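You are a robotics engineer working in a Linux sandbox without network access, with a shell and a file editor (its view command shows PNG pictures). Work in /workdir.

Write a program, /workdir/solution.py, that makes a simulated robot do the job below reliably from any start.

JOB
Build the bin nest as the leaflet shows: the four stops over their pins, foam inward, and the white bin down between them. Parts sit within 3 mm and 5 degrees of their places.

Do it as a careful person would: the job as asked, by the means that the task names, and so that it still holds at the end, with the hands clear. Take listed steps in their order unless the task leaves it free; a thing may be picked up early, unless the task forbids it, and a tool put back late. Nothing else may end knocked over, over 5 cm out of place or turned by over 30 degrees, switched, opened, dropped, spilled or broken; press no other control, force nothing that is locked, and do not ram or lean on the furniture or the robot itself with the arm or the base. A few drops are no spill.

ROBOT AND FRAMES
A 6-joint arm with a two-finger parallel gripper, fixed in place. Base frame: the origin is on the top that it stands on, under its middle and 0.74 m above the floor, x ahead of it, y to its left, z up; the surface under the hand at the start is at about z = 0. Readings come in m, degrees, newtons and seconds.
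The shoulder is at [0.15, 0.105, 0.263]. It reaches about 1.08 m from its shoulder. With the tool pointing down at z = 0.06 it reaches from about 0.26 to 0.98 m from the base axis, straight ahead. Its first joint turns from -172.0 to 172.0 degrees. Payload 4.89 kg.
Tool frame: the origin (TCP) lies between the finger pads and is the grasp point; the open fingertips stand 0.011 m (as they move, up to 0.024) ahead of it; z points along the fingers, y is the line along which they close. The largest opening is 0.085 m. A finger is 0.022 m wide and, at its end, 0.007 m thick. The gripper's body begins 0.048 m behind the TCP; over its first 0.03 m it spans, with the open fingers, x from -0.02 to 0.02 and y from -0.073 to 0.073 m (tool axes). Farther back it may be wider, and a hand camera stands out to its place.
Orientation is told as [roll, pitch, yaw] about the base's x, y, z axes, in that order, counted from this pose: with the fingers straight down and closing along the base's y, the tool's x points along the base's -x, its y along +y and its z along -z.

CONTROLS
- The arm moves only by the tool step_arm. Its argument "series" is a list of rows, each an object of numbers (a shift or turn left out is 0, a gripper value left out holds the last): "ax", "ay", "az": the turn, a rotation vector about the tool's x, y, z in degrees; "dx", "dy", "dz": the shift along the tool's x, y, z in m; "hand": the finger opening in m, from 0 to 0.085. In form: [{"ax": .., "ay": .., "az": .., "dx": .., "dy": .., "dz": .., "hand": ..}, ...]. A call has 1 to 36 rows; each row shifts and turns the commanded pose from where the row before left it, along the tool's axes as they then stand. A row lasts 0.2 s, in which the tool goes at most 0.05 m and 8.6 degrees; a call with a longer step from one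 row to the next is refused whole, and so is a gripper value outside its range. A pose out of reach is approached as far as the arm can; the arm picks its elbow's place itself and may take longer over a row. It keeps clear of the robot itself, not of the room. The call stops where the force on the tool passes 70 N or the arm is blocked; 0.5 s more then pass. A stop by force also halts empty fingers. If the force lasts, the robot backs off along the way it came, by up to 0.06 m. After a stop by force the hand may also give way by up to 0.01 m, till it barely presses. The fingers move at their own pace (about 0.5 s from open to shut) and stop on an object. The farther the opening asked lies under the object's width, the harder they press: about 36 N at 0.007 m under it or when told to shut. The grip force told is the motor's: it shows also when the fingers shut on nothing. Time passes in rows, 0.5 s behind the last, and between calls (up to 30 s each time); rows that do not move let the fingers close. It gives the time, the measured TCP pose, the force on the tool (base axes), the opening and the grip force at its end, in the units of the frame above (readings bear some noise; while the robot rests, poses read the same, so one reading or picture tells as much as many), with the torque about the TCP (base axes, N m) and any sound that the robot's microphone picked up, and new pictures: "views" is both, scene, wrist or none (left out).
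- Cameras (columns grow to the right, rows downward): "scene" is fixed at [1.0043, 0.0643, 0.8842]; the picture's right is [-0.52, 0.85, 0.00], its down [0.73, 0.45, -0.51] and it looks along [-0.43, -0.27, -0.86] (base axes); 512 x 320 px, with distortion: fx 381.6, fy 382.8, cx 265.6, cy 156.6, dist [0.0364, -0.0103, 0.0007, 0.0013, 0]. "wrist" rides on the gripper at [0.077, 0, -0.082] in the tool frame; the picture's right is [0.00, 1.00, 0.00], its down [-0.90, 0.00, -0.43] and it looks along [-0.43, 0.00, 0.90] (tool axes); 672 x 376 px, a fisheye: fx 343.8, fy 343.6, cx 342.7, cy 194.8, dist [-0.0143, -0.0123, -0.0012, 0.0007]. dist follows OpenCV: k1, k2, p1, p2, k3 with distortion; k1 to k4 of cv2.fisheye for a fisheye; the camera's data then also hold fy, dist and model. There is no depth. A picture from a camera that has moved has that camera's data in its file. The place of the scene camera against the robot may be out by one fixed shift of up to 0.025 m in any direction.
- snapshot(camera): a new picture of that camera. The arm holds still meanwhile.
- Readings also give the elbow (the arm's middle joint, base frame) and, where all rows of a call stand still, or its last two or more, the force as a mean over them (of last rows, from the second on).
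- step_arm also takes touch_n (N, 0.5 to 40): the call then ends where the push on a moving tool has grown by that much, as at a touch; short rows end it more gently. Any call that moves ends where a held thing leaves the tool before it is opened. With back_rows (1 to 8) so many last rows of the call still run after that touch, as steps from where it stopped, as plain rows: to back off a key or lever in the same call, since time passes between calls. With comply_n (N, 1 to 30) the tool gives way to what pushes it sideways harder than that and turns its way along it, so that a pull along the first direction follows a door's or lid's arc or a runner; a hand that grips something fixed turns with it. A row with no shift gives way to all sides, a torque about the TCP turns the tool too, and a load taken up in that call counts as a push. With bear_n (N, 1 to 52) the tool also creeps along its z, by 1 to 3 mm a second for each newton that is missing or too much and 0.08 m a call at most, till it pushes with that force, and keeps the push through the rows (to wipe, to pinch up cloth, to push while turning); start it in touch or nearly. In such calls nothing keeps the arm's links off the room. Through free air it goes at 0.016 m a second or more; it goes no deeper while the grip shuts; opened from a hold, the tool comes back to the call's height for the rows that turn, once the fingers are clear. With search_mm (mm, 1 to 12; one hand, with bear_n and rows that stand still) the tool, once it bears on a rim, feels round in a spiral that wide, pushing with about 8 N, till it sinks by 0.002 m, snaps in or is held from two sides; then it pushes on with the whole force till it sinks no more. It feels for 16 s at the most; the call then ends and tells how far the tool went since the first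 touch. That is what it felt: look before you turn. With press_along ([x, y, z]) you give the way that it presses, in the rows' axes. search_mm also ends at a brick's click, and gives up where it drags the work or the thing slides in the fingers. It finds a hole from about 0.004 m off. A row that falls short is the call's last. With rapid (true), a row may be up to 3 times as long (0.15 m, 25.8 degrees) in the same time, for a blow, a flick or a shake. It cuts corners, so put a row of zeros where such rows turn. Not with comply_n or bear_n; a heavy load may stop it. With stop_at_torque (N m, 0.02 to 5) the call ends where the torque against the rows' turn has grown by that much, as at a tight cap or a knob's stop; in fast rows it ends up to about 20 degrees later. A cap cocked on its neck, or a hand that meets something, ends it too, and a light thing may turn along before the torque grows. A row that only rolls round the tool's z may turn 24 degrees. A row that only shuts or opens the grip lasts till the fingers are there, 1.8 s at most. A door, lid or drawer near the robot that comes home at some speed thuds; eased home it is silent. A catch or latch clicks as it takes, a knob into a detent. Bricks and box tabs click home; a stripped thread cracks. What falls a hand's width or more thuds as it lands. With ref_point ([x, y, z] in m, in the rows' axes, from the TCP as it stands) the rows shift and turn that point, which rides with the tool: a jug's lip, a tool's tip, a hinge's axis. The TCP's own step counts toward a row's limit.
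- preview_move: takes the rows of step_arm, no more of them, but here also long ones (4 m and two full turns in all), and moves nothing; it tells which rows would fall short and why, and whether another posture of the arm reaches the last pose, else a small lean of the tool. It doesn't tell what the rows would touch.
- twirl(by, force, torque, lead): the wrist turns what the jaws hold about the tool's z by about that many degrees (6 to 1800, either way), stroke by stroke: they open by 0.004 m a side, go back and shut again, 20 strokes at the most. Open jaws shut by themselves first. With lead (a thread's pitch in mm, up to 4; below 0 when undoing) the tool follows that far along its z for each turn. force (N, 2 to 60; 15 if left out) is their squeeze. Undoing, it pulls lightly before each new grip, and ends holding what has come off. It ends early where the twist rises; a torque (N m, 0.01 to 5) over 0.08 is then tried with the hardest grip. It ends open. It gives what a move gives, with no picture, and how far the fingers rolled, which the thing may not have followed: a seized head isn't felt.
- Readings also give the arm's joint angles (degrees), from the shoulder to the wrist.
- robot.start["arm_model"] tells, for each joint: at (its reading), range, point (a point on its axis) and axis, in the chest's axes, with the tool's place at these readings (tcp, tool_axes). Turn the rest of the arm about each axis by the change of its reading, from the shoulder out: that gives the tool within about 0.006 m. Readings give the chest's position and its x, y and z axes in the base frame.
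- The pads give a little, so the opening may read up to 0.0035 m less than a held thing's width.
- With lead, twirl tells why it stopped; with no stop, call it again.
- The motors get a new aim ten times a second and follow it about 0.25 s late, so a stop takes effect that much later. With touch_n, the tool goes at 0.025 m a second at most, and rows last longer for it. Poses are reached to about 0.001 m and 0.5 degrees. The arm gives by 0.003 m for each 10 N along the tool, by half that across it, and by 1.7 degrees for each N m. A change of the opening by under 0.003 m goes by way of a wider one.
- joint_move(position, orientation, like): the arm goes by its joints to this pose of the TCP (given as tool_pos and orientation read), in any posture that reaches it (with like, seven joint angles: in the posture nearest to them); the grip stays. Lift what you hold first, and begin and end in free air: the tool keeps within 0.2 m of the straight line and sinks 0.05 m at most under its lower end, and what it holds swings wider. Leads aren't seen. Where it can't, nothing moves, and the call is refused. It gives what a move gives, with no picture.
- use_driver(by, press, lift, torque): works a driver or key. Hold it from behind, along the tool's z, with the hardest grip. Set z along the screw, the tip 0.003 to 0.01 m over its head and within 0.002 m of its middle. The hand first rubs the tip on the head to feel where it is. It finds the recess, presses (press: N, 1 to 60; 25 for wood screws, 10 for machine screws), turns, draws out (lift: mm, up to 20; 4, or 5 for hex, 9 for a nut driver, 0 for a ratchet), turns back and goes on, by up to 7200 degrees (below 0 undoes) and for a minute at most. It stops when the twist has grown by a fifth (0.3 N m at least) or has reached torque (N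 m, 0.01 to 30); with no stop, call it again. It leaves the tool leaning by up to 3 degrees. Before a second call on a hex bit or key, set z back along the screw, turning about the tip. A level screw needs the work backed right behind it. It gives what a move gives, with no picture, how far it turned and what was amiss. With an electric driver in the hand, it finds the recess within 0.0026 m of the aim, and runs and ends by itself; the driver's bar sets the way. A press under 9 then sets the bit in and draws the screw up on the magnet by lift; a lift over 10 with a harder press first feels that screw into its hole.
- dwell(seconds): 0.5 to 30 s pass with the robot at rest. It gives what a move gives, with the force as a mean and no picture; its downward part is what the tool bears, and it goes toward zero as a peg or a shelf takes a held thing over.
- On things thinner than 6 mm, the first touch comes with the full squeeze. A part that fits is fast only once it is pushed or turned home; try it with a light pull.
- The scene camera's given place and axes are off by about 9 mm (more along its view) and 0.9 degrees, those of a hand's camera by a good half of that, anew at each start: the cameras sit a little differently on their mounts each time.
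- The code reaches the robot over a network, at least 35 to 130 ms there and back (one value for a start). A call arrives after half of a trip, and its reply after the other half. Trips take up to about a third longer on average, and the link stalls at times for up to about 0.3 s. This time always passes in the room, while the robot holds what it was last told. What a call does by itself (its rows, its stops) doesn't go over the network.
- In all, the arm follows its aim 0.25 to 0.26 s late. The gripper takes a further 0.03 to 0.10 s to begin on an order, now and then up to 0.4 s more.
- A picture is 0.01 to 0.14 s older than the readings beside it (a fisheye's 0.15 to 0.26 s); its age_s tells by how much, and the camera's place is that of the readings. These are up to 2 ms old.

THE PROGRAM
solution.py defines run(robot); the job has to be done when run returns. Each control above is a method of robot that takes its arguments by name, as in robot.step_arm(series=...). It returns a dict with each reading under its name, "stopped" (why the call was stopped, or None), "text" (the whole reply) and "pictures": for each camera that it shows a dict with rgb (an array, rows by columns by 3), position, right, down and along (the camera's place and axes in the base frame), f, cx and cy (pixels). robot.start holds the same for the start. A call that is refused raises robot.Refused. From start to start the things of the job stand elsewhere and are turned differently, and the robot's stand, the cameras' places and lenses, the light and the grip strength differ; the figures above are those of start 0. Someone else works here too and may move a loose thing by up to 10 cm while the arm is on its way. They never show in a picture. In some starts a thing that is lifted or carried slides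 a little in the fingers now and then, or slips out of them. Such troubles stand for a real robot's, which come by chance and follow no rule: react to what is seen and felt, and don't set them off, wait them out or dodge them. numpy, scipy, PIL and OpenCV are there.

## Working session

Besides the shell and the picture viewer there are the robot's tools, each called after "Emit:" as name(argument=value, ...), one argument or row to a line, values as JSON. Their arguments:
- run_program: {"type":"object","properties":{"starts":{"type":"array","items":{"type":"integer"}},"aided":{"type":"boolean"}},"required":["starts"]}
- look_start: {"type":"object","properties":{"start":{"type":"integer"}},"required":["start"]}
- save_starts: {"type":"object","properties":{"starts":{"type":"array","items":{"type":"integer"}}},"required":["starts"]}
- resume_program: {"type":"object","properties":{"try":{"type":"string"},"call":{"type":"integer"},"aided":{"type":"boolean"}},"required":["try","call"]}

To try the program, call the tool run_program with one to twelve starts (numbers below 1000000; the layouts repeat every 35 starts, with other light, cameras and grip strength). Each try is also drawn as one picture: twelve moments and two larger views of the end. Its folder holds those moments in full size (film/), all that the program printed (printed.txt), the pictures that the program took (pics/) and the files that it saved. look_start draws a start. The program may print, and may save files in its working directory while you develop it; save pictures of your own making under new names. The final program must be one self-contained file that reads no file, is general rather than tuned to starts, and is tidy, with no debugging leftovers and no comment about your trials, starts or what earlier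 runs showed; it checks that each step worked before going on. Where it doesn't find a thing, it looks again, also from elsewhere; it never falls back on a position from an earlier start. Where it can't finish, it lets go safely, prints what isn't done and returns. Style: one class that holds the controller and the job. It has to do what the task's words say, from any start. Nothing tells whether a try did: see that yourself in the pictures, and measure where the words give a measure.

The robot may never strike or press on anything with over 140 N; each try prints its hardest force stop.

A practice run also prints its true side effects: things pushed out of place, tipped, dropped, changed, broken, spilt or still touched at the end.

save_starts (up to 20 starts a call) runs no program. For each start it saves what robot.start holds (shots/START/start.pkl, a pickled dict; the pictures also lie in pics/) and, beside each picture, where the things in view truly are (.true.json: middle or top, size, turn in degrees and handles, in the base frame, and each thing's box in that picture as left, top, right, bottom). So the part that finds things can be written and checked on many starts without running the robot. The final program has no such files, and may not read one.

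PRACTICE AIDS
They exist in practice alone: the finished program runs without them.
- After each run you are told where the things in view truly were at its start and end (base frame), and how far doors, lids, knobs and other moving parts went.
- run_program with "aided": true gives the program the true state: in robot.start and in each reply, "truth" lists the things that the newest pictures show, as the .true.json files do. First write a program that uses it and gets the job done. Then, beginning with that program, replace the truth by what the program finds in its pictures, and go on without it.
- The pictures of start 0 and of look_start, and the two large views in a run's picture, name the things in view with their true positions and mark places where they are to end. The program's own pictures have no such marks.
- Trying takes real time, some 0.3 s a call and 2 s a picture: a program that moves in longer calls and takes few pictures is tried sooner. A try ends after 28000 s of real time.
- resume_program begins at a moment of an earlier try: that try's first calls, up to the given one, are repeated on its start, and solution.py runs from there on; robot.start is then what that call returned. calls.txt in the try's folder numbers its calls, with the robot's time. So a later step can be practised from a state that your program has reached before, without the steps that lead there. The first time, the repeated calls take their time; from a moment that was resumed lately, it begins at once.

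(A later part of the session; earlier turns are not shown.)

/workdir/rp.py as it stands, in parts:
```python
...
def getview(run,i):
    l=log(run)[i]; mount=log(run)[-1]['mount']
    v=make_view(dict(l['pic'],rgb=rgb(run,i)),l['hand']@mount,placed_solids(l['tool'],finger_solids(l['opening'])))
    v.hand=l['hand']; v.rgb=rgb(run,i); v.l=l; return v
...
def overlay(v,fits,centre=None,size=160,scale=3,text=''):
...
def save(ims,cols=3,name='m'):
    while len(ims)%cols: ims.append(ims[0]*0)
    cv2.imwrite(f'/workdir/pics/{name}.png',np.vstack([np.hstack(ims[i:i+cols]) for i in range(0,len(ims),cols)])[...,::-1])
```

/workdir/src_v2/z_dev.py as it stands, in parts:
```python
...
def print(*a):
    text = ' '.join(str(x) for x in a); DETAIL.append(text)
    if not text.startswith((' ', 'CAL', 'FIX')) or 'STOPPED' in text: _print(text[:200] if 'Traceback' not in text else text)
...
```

```bash
cd /workdir && sed -n 1,130p runs/019_start25/detail.txt | cut -c1-170; tail -32 runs/019_start26/detail.txt | cut -c1-190
```

```text
 pic 0 call 3 t=4 tool (0.4903 -0.2966 0.3311 yaw -179.9 tilt 0.0)
    plate n1 q0.44 (0.5614 -0.2887 0.0000 yaw 0.1 tilt 0.0) change 6.3 mm 0.06
 pic 1 call 5 t=9 tool (0.6634 -0.3028 0.1804 yaw -90.1 tilt 0.1)
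 pic 2 call 7 t=15 tool (0.4976 -0.2909 0.1797 yaw -179.7 tilt 17.9)
 pic 3 call 9 t=20 tool (0.6616 -0.3249 0.1776 yaw 89.8 tilt 17.8)
 pic 4 call 11 t=26 tool (0.4765 -0.2897 0.1818 yaw 0.0 tilt 0.4)
CAL tips [8, 5, 3, 4, 1] ok 11 median 0.64
Setback: the pins are not clearly seen.
 pic 5 call 14 t=30 tool (0.6136 -0.2959 0.3292 yaw 0.1 tilt 0.4)
    plate n1 q0.44 (0.5375 -0.2847 0.0000 yaw 0.1 tilt 0.0) change 7.3 mm 0.12
 pic 6 call 16 t=35 tool (0.6504 -0.2827 0.1833 yaw 14.7 tilt 0.3)
 pic 7 call 18 t=40 tool (0.4288 -0.3191 0.1775 yaw 75.1 tilt 18.0)
 pic 8 call 21 t=49 tool (0.6720 -0.2767 0.1781 yaw -165.7 tilt 17.9)
 pic 9 call 23 t=55 tool (0.4365 -0.3014 0.1821 yaw -104.7 tilt 0.1)
CAL tips [8, 8, 4, 1, 6] ok 20 median 0.24
    add stop pic 6 q0.74 d0.33 upright (0.6860 -0.0799 0.0004 yaw -154.4 tilt 1.2)  ERR 0.4 -0.8 0.4 yaw 0.6 (true tilt 1)
    add stop pic 6 q0.59 d0.27 upright (0.7435 -0.2472 0.0005 yaw 152.0 tilt 1.3)  ERR -0.2 -1.4 0.5 yaw -1.0 (true tilt 1)
    add bin pic 7 q0.47 d0.36 upright (0.2428 -0.3438 0.0002 yaw -90.7 tilt 0.4)  ERR -4.3 -3.6 0.2 yaw -89.7 (true tilt 0)
    add stop pic 7 q0.66 d0.31 upright (0.3394 -0.2291 0.0002 yaw -44.4 tilt 0.9)  ERR 0.4 0.2 0.2 yaw 0.6 (true tilt 1)
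    rej stop pic 7 q0.28 d0.44 top (0.0963 -0.1944 0.0340 yaw 89.5 tilt 6.9)  ERR -242.7 36.7 0.1 yaw 134.5 (true tilt 1)
    add stop pic 8 q0.69 d0.32 upright (0.7437 -0.2464 0.0001 yaw 152.6 tilt 0.6)  ERR -0.1 -0.4 0.1 yaw -0.4 (true tilt 1)
    rej stop pic 8 q0.38 d0.34 top (0.8249 -0.3836 0.0340 yaw -98.7 tilt 6.9)  ERR 80.5 -139.6 0.1 yaw 108.3 (true tilt 1)
    add bin pic 9 q0.62 d0.32 upright (0.2427 -0.3431 0.0005 yaw -90.8 tilt 0.7)  ERR -4.0 -2.8 0.5 yaw -89.8 (true tilt 0)
    add stop pic 9 q0.69 d0.32 upright (0.3395 -0.2289 0.0002 yaw -44.3 tilt 0.7)  ERR 0.3 0.1 0.2 yaw 0.7 (true tilt 1)
    rej stop pic 9 q0.36 d0.44 top (0.1034 -0.1935 0.0339 yaw 89.7 tilt 6.5)  ERR -235.6 37.5 0.0 yaw 134.7 (true tilt 1)
    rej stop pic 9 q0.40 d0.44 left side (0.6578 -0.1266 0.0142 yaw -38.8 tilt 90.0)  ERR -17.5 -34.3 -2.8 yaw 116.2 (true tilt 1)
    add stop pic 9 q0.45 d0.48 upright (0.3376 -0.0009 -0.0000 yaw 99.0 tilt 0.2)  ERR -1.3 228.1 -0.0 yaw 144.0 (true tilt 1)
FIX plate (0.5497 -0.2902 0.0000 yaw -0.1 tilt 0.0) -0.13 leaflet (0.5573 -0.5898 0.0000 yaw 168.8 tilt 0.0) mount [   1.6   -36.88 -119.3 ] [0.3  0.07 0.19]
  plan cost 27 grip 0 w0.0284 back 0.0115 open 0.054 tool (0.3328 -0.2211 0.0271 yaw -44.3 tilt 4.8) roll 166 -> (0.6431 -0.2904 0.0120 yaw -0.1 tilt 0.0) entry 0.012 [0.
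 pic 10 call 27 t=82 tool (0.3359 -0.2161 0.0962 yaw -44.0 tilt 4.8)
    add bin pic 10 q0.71 d0.25 upright (0.2462 -0.3401 0.0009 yaw -1.1 tilt 0.1)  ERR -0.9 -0.0 0.9 yaw -0.1 (true tilt 0)
    add stop pic 10 q0.66 d0.20 upright (0.3393 -0.2293 0.0007 yaw -44.8 tilt 1.3)  ERR 0.0 -0.0 0.7 yaw 0.2 (true tilt 1)
    rej stop pic 10 q0.35 d0.18 ends (0.3351 -0.2252 0.0230 yaw -44.7 tilt 42.8)  ERR -12.1 12.0 -6.5 yaw 0.3 (true tilt 1)
    rej stop pic 10 q0.05 d0.30 foam (0.1699 -0.1657 0.0286 yaw 59.2 tilt 90.0)  ERR -162.4 79.0 11.6 yaw 104.2 (true tilt 1)
  plan cost 16 grip 0 w0.0284 back 0.0115 open 0.054 tool (0.3317 -0.2218 0.0274 yaw -48.8 tilt 1.3) roll 167 -> (0.6431 -0.2904 0.0120 yaw -0.1 tilt 0.0) entry 0.012 [0.
  grasped call 32 opening 0.0293
 pic 11 call 33 t=92 tool (0.3332 -0.2224 0.0449 yaw -48.4 tilt 1.0)
    held q0.76 moved [-0.37  0.49  0.16] turn [ 0.1  0.7 -0.4] ERR -0.9 0.0 0.7 yaw -1.0 (true tilt 0)
   STOPPED 34 stopped in row 13: the held thing left the tool; the commanded pose is now the measured one [0.6, 0.2, 0.8]
Setback: the stop slipped out of the fingers.
 pic 12 call 38 t=102 tool (0.5156 -0.2705 0.1727 yaw -30.0 tilt 19.9)
    plate n1 q0.85 (0.5497 -0.2905 0.0000 yaw 0.0 tilt 0.0) change 0.4 mm 0.16
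    add stop pic 12 q0.66 d0.44 upright (0.8559 -0.1403 0.0001 yaw -48.1 tilt 0.6)  ERR -0.2 -1.2 0.1 yaw -2.1 (true tilt 1)
    rej stop pic 12 q0.35 d0.29 top (0.4170 -0.2336 0.0458 yaw 165.4 tilt 6.3)  ERR 7.2 -3.1 -1.1 yaw 178.4 (true tilt 35)
    rej stop pic 12 q0.25 d0.31 left side (0.4208 -0.2425 0.0143 yaw 71.8 tilt 89.9)  ERR -3.3 -7.2 -15.7 yaw 84.8 (true tilt 35)
 pic 13 call 40 t=112 tool (0.3384 -0.0192 0.1339 yaw -15.2 tilt 0.3)
    rej stop pic 13 q0.34 d0.28 right side (0.4101 -0.2181 0.0143 yaw -13.6 tilt 89.9)  ERR -1.9 -4.7 -15.7 yaw -0.6 (true tilt 35)
    rej stop pic 13 q0.08 d0.36 foam (0.2213 -0.2630 0.0286 yaw 94.5 tilt 90.0)  ERR -197.4 -46.2 -1.4 yaw 107.5 (true tilt 35)
Setback: the stop is not where it was.
 pic 14 call 42 t=116 tool (0.3555 -0.0218 0.1700 yaw -14.7 tilt 0.1)
    add bin pic 14 q0.74 d0.44 upright (0.2457 -0.3409 0.0003 yaw -0.9 tilt 0.1)  ERR -1.3 -0.9 0.3 yaw 0.1 (true tilt 0)
    rej stop pic 14 q0.33 d0.29 foam (0.3966 -0.2150 0.0286 yaw -14.3 tilt 90.0)  ERR -16.0 -1.4 -1.4 yaw -1.3 (true tilt 35)
    rej stop pic 14 q0.05 d0.38 upright (0.1625 0.0209 0.0000 yaw 163.2 tilt 0.0)  ERR -245.5 250.9 -13.0 yaw 176.2 (true tilt 35)
    rej stop pic 14 q0.13 d0.43 upright (0.1939 -0.2901 0.0000 yaw -137.3 tilt 0.1)  ERR -214.1 -60.1 -13.0 yaw -124.3 (true tilt 35)
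 pic 15 call 44 t=125 tool (0.2583 -0.3055 0.1695 yaw -59.9 tilt 0.2)
    add bin pic 15 q0.83 d0.27 upright (0.2462 -0.3403 0.0007 yaw -1.2 tilt 0.3)  ERR -1.0 -0.2 0.7 yaw -0.2 (true tilt 0)
    rej stop pic 15 q0.41 d0.28 top (0.4018 -0.2396 0.0438 yaw -13.7 tilt 9.8)  ERR -3.3 -9.4 -3.0 yaw -0.7 (true tilt 35)
    rej stop pic 15 q0.28 d0.36 top (0.0945 -0.1940 0.0339 yaw 86.4 tilt 6.5)  ERR -313.3 37.9 -13.0 yaw 99.4 (true tilt 35)
 pic 16 call 47 t=137 tool (0.8564 -0.2764 0.1735 yaw 60.1 tilt 0.5)
    add stop pic 16 q0.70 d0.31 upright (0.7439 -0.2470 0.0002 yaw 151.9 tilt 1.2)  ERR 0.2 -1.1 0.2 yaw -1.1 (true tilt 1)
    rej stop pic 16 q0.30 d0.33 foam (0.6806 -0.2863 0.0306 yaw 18.9 tilt 86.6)  ERR -64.5 -23.4 12.6 yaw -134.1 (true tilt 1)
    rej stop pic 16 q0.17 d0.36 foam (0.6788 -0.3634 0.0285 yaw 113.8 tilt 89.8)  ERR -64.8 -134.4 11.6 yaw -39.2 (true tilt 1)
 pic 17 call 49 t=145 tool (0.5657 -0.2879 0.1696 yaw -0.3 tilt 0.5)
    rej stop pic 17 q0.37 d0.31 foam (0.4402 -0.2372 0.0385 yaw 14.0 tilt 83.7)  ERR 15.8 -3.0 10.3 yaw 27.0 (true tilt 35)
    rej stop pic 17 q0.14 d0.28 foam (0.4745 -0.3024 0.0406 yaw 40.0 tilt 89.8)  ERR 49.5 -72.1 10.6 yaw 53.0 (true tilt 35)
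 pic 18 call 51 t=153 tool (0.2631 -0.4431 0.1710 yaw 30.1 tilt 0.5)
    add bin pic 18 q0.74 d0.28 upright (0.2472 -0.3413 0.0006 yaw -1.1 tilt 0.4)  ERR 0.1 -1.1 0.6 yaw -0.1 (true tilt 0)
 pic 19 call 54 t=163 tool (0.8461 -0.4368 0.1735 yaw 104.8 tilt 0.1)
 pic 20 call 56 t=169 tool (0.5392 -0.4401 0.1695 yaw 135.3 tilt 0.1)
 pic 21 call 58 t=176 tool (0.2533 -0.1123 0.1689 yaw 74.9 tilt 0.2)
    add bin pic 21 q0.76 d0.41 upright (0.2470 -0.3409 0.0001 yaw -0.9 tilt 0.3)  ERR 0.1 -0.7 0.1 yaw 0.1 (true tilt 0)
    rej stop pic 21 q0.34 d0.34 right side (0.4109 -0.2162 0.0141 yaw -12.8 tilt 89.8)  ERR -0.9 -2.8 -15.9 yaw 0.2 (true tilt 35)
    rej stop pic 21 q0.11 d0.37 upright (0.1990 -0.2822 -0.0000 yaw -111.3 tilt 0.2)  ERR -209.0 -52.2 -13.0 yaw -98.3 (true tilt 35)
 pic 22 call 61 t=188 tool (0.8413 -0.1143 0.1712 yaw 119.9 tilt 0.2)
    add stop pic 22 q0.76 d0.29 upright (0.6860 -0.0790 0.0006 yaw -155.6 tilt 1.2)  ERR 0.2 0.2 0.6 yaw -0.6 (true tilt 1)
    rej stop pic 22 q0.20 d0.36 foam (0.5619 -0.1701 0.0286 yaw -55.5 tilt 90.0)  ERR -107.1 -91.1 11.6 yaw 99.5 (true tilt 1)
    add stop pic 22 q0.68 d0.29 upright (0.8564 -0.1394 0.0003 yaw -45.7 tilt 1.0)  ERR 0.2 -0.1 0.3 yaw 0.3 (true tilt 1)
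    rej stop pic 22 q0.23 d0.30 foam (0.6765 -0.1913 0.0323 yaw 93.9 tilt 79.1)  ERR -10.6 -95.6 12.1 yaw -111.1 (true tilt 1)
 pic 23 call 63 t=197 tool (0.5371 -0.1187 0.1694 yaw 135.0 tilt 0.1)
    rej stop pic 23 q0.28 d0.33 upright (0.4067 -0.2392 0.0001 yaw -40.3 tilt 0.2)  ERR -1.4 -9.2 -12.9 yaw -27.3 (true tilt 35)
  plan cost 9 grip 0 w0.0284 back 0.0115 open 0.054 tool (0.6955 -0.0745 0.0274 yaw -155.6 tilt 1.2) roll -43 -> (0.4563 -0.2900 0.0120 yaw 179.9 tilt 0.0) entry 0.012 [0
 pic 24 call 66 t=203 tool (0.6971 -0.0760 0.0980 yaw -155.4 tilt 1.2)
    add stop pic 24 q0.64 d0.27 upright (0.7435 -0.2461 0.0004 yaw 152.4 tilt 0.8)  ERR -0.2 -0.1 0.4 yaw -0.6 (true tilt 1)
    add stop pic 24 q0.69 d0.20 upright (0.6855 -0.0784 0.0006 yaw -155.4 tilt 1.2)  ERR -0.2 0.8 0.6 yaw -0.4 (true tilt 1)
  plan cost 8 grip 0 w0.0284 back 0.0115 open 0.054 tool (0.6950 -0.0740 0.0274 yaw -155.4 tilt 1.2) roll -43 -> (0.4563 -0.2900 0.0120 yaw 179.9 tilt 0.0) entry 0.012 [0
  grasped call 71 opening 0.0292
 pic 25 call 72 t=212 tool (0.6956 -0.0734 0.0458 yaw -155.4 tilt 1.2)
    held q0.68 moved [ 0.13  1.03 -0.48] turn [-0.1  1.1  0.5] ERR 0.1 1.2 0.2 yaw 0.1 (true tilt 1)
 pic 26 call 74 t=218 tool (0.4637 -0.2912 0.0747 yaw -179.4 tilt 0.9)
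    held q0.64 moved [ 0.34  0.05 -0.43] turn [0.2 0.9 0. ] ERR -0.0 0.7 1.0 yaw 0.0 (true tilt 1)
    plate n1 q0.53 (0.5500 -0.2906 0.0000 yaw -0.1 tilt 0.0) change 0.6 mm 0.05
  NOTOUCH call 75 off [1.9 1.3 1.2] [0.6, -1.2, -1.4]
  settle 1 calls miss [0.22 0.12 0.87] ang 0.39
  TOUCH call 77 off [-0.7 -1.2 17.4] [-0.7, 1.9, 0.1]
 pic 27 call 79 t=225 tool (0.4653 -0.2891 0.0650 yaw -179.8 tilt 2.0)
    held q0.60 moved [-0.16 -0.14 -0.03] turn [ 0.  -0.2 -0.2] ERR -0.1 0.7 1.2 yaw -0.2 (true tilt 2)
    plate n1 q0.55 (0.5500 -0.2905 0.0000 yaw -0.1 tilt 0.0) change 0.5 mm 0.04
  NOTOUCH call 80 off [ 1.  -1.3  0.4] [0.4, -0.2, -0.2]
  settle 1 calls miss [0.31 0.05 0.2 ] ang 0.41
  TOUCH call 82 off [-0.2  0.7  4.8] [-0.5, 1.3, 0.5]
  released call 84
 pic 28 call 87 t=237 tool (0.5917 -0.2801 0.1728 yaw -164.8 tilt 20.1)
    plate n1 q0.84 (0.5494 -0.2900 0.0000 yaw 0.0 tilt 0.0) change 0.3 mm 0.14
    add stop pic 28 q0.74 d0.29 upright (0.4560 -0.2899 0.0127 yaw -179.9 tilt 1.3) SEATED ERR -0.6 0.1 0.7 yaw 0.1 (true tilt 1)
    rej stop pic 28 q0.26 d0.31 upright (0.4158 -0.2313 0.0119 yaw 164.6 tilt 1.0)  ERR 7.7 -1.5 -1.1 yaw 177.6 (true tilt 35)
 pic 29 call 89 t=246 tool (0.2545 -0.2737 0.1702 yaw 75.1 tilt 0.3)
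    add bin pic 29 q0.80 d0.30 upright (0.2474 -0.3401 0.0008 yaw -1.1 tilt 0.2)  ERR 0.2 -0.0 0.8 yaw -0.1 (true tilt 0)
    add stop pic 29 q0.55 d0.27 top (0.4080 -0.2303 0.0339 yaw -12.9 tilt 6.5)  ERR 1.9 -0.8 -12.9 yaw 0.1 (true tilt 35)
  plan cost 264 grip 0 w0.0284 back 0.0115 open 0.054 tool (0.4072 -0.2291 0.0264 yaw 177.3 tilt 38.4) roll -31 -> (0.4591 -0.1942 0.0406 yaw 99.9 tilt 90.0) entry 0.000 
 pic 30 call 92 t=264 tool (0.4505 -0.2341 0.0810 yaw 177.2 tilt 38.5)
    rej stop pic 30 q0.24 d0.23 top (0.2969 -0.3016 0.0339 yaw -160.6 tilt 6.4)  ERR -112.9 -72.2 -13.0 yaw -147.6 (true tilt 35)
    rej stop pic 30 q0.35 d0.18 ends (0.4173 -0.2313 0.0231 yaw -12.8 tilt 42.7)  ERR -1.9 1.2 -19.4 yaw 0.2 (true tilt 35)
Setback: the stop is not where it was.
 pic 31 call 96 t=274 tool (0.3838 -0.2131 0.1680 yaw 120.1 tilt 0.1)
    add bin pic 31 q0.82 d0.34 upright (0.2466 -0.3405 0.0005 yaw -1.0 tilt 0.4)  ERR -0.3 -0.3 0.5 yaw 0.0 (true tilt 0)
    rej stop pic 31 q0.12 d0.31 foam (0.1972 -0.2826 0.0286 yaw -157.6 tilt 89.9)  ERR -193.8 -52.7 -1.4 yaw -144.6 (true tilt 35)
    add stop pic 31 q0.47 d0.24 top (0.4069 -0.2253 0.0419 yaw -14.3 tilt 12.4)  ERR 1.2 1.9 -4.7 yaw -1.3 (true tilt 35)
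    rej stop pic 31 q0.10 d0.31 foam (0.1454 -0.2046 0.0286 yaw 179.8 tilt 90.0)  ERR -246.4 30.8 -1.4 yaw -167.2 (true tilt 35)
 pic 32 call 98 t=279 tool (0.3926 -0.2230 0.1427 yaw 119.6 tilt 0.1)
    add bin pic 32 q0.82 d0.32 upright (0.2466 -0.3403 0.0006 yaw -1.0 tilt 0.4)  ERR -0.3 -0.1 0.6 yaw -0.0 (true tilt 0)
    add stop pic 32 q0.49 d0.22 top (0.4078 -0.2246 0.0408 yaw -18.8 tilt 14.2)  ERR 1.6 1.6 -5.6 yaw -5.8 (true tilt 35)
Setback: the stop is not where it was.
 pic 33 call 100 t=284 tool (0.3934 -0.2231 0.1426 yaw 90.2 tilt 0.1)
    rej stop pic 33 q0.33 d0.22 top (0.4065 -0.2288 0.0339 yaw -12.4 tilt 6.7)  ERR 0.5 0.8 -12.9 yaw 0.6 (true tilt 35)
Setback: the stop is not where it was.
 pic 34 call 102 t=288 tool (0.3892 -0.2066 0.1692 yaw 105.0 tilt 0.3)
    add bin pic 34 q0.77 d0.36 upright (0.2460 -0.3404 0.0001 yaw -1.0 tilt 0.3)  ERR -0.9 -0.3 0.1 yaw -0.0 (true tilt 0)
    add stop pic 34 q0.45 d0.26 right side (0.4130 -0.2169 0.0189 yaw -17.2 tilt 75.0)  ERR -0.5 -2.4 -6.7 yaw -4.2 (true tilt 35)
 pic 35 call 104 t=292 tool (0.3903 -0.2262 0.1409 yaw 119.9 tilt 0.3)
    add bin pic 35 q0.82 d0.32 upright (0.2468 -0.3399 0.0006 yaw -1.0 tilt 0.3)  ERR -0.1 0.3 0.6 yaw 0.0 (true tilt 0)
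  released call 173
 pic 43 call 176 t=383 tool (0.2785 0.5074 0.1717 yaw 75.1 tilt 20.1)
    plate n1 q0.82 (0.2896 0.5495 0.0000 yaw 90.2 tilt 0.0) change 0.5 mm 0.09
    add stop pic 43 q0.73 d0.28 upright (0.3791 0.5499 0.0124 yaw 0.3 tilt 0.8) SEATED ERR -0.1 -0.1 0.4 yaw 0.3 (true tilt 1)
    add stop pic 43 q0.75 d0.28 upright (0.2896 0.4566 0.0126 yaw -89.7 tilt 1.1) SEATED ERR -0.4 -0.1 0.6 yaw 0.3 (true tilt 1)
    add stop pic 43 q0.72 d0.28 upright (0.1995 0.5493 0.0125 yaw 179.9 tilt 1.0) SEATED ERR -0.2 -0.7 0.5 yaw -0.1 (true tilt 1)
    add stop pic 43 q0.72 d0.28 upright (0.2893 0.6429 0.0124 yaw 90.4 tilt 0.8) SEATED ERR -0.7 -0.3 0.4 yaw 0.4 (true tilt 1)
 pic 44 call 178 t=388 tool (0.3920 0.2761 0.1936 yaw 45.1 tilt 0.1)
    add bin pic 44 q0.85 d0.29 upright (0.3819 0.2666 0.0007 yaw 109.8 tilt 0.2)  ERR 0.0 -0.4 0.7 yaw -0.2 (true tilt 0)
  plan cost 10 grip 0 w0.0060 back 0.0120 open 0.032 tool (0.4358 0.2859 0.0665 yaw 109.8 tilt 0.2) roll 91 -> (0.2892 0.5499 0.0120 yaw 90.1 tilt 0.0) entry 0.034 [0.1s]
 pic 45 call 181 t=394 tool (0.4368 0.2867 0.1359 yaw 109.7 tilt 0.3)
    add bin pic 45 q0.77 d0.24 upright (0.3826 0.2667 0.0003 yaw 110.0 tilt 0.3)  ERR 0.5 -0.1 0.3 yaw -0.0 (true tilt 0)
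  plan cost 8 grip 0 w0.0060 back 0.0120 open 0.032 tool (0.4360 0.2865 0.0664 yaw 110.0 tilt 0.3) roll 91 -> (0.2892 0.5499 0.0120 yaw 90.1 tilt 0.0) entry 0.034 [0.1s]
  grasped call 185 opening 0.0059
 pic 46 call 186 t=402 tool (0.4367 0.2863 0.0846 yaw 109.7 tilt 0.4)
    held q0.77 moved [ 0.79  0.61 -0.54] turn [-0.5  0.5 -0.1] ERR 0.2 0.5 1.1 yaw -0.2 (true tilt 0)
 pic 47 call 188 t=409 tool (0.3461 0.5497 0.1359 yaw 90.2 tilt 0.6)
    held q0.76 moved [ 0.03  0.21 -0.02] turn [-0.2 -0.  -0. ] ERR 0.3 -0.2 0.8 yaw 0.4 (true tilt 0)
    plate n1 q0.69 (0.2897 0.5499 0.0000 yaw 90.3 tilt 0.0) change 0.5 mm 0.19
  NOTOUCH call 189 off [-0.1 -0.1 -0.4] [1.2, -0.1, -3.2]
  settle 0 calls miss [ 0.01  0.05 -0.45] ang 0.29
  TOUCH call 190 off [-0.3 -0.3  5.4] [0.6, 0.2, -3.0]
  released call 192
 pic 48 call 195 t=422 tool (0.2899 0.5079 0.1719 yaw 89.8 tilt 19.9)
    add bin pic 48 q0.90 d0.26 upright (0.2884 0.5493 0.0125 yaw 90.3 tilt 0.2) SEATED ERR 0.4 0.4 0.5 yaw 0.3 (true tilt 0)
    plate n1 q0.80 (0.2897 0.5500 0.0000 yaw 90.2 tilt 0.0) change 0.5 mm 0.12
    add stop pic 48 q0.71 d0.28 upright (0.3795 0.5503 0.0122 yaw 0.4 tilt 0.6) SEATED ERR 0.3 0.3 0.2 yaw 0.4 (true tilt 1)
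    add stop pic 48 q0.71 d0.28 upright (0.2896 0.4563 0.0122 yaw -89.9 tilt 0.6) SEATED ERR -0.4 -0.5 0.2 yaw 0.1 (true tilt 1)
    add stop pic 48 q0.67 d0.28 upright (0.1990 0.5500 0.0121 yaw -179.6 tilt 0.2) SEATED ERR -1.0 -0.1 0.1 yaw 0.4 (true tilt 0)
    add stop pic 48 q0.69 d0.28 upright (0.2894 0.6437 0.0122 yaw 90.0 tilt 0.4) SEATED ERR -0.7 0.6 0.2 yaw 0.0 (true tilt 1)
The bin nest is built.
END calls 195 pics 49 t=422 cpu 87
```

```bash
cd /workdir && cat > v12.py <<'E'
from rp import *
run='019_start25'; ims=[]
for i in (12,15,17,29,30,31,32,33,35):
    v=getview(run,i); t=[t for t in v.l['truth'] if 'stop' in t['name'] and t['tilt']>5]
    ims.append(overlay(v,[],t[0]['centre'],110,4,text=f'{i}'))
print(t)
save(ims,3)
ims=[]
for i in (1,2,3,4,8,9):
    v=getview(run,i); ims.append(overlay(v,[],scale=1,text=f'{i}'))
save(ims,2,'x')
E
python3 v12.py
```

```text
[{'name': 'padded stop', 'centre': [0.408, -0.23, 0.03], 'size': [0.057, 0.029, 0.034], 'yaw': -13.0, 'tilt': 35, 'foot_top_z': [0.0, 0.061]}]
```

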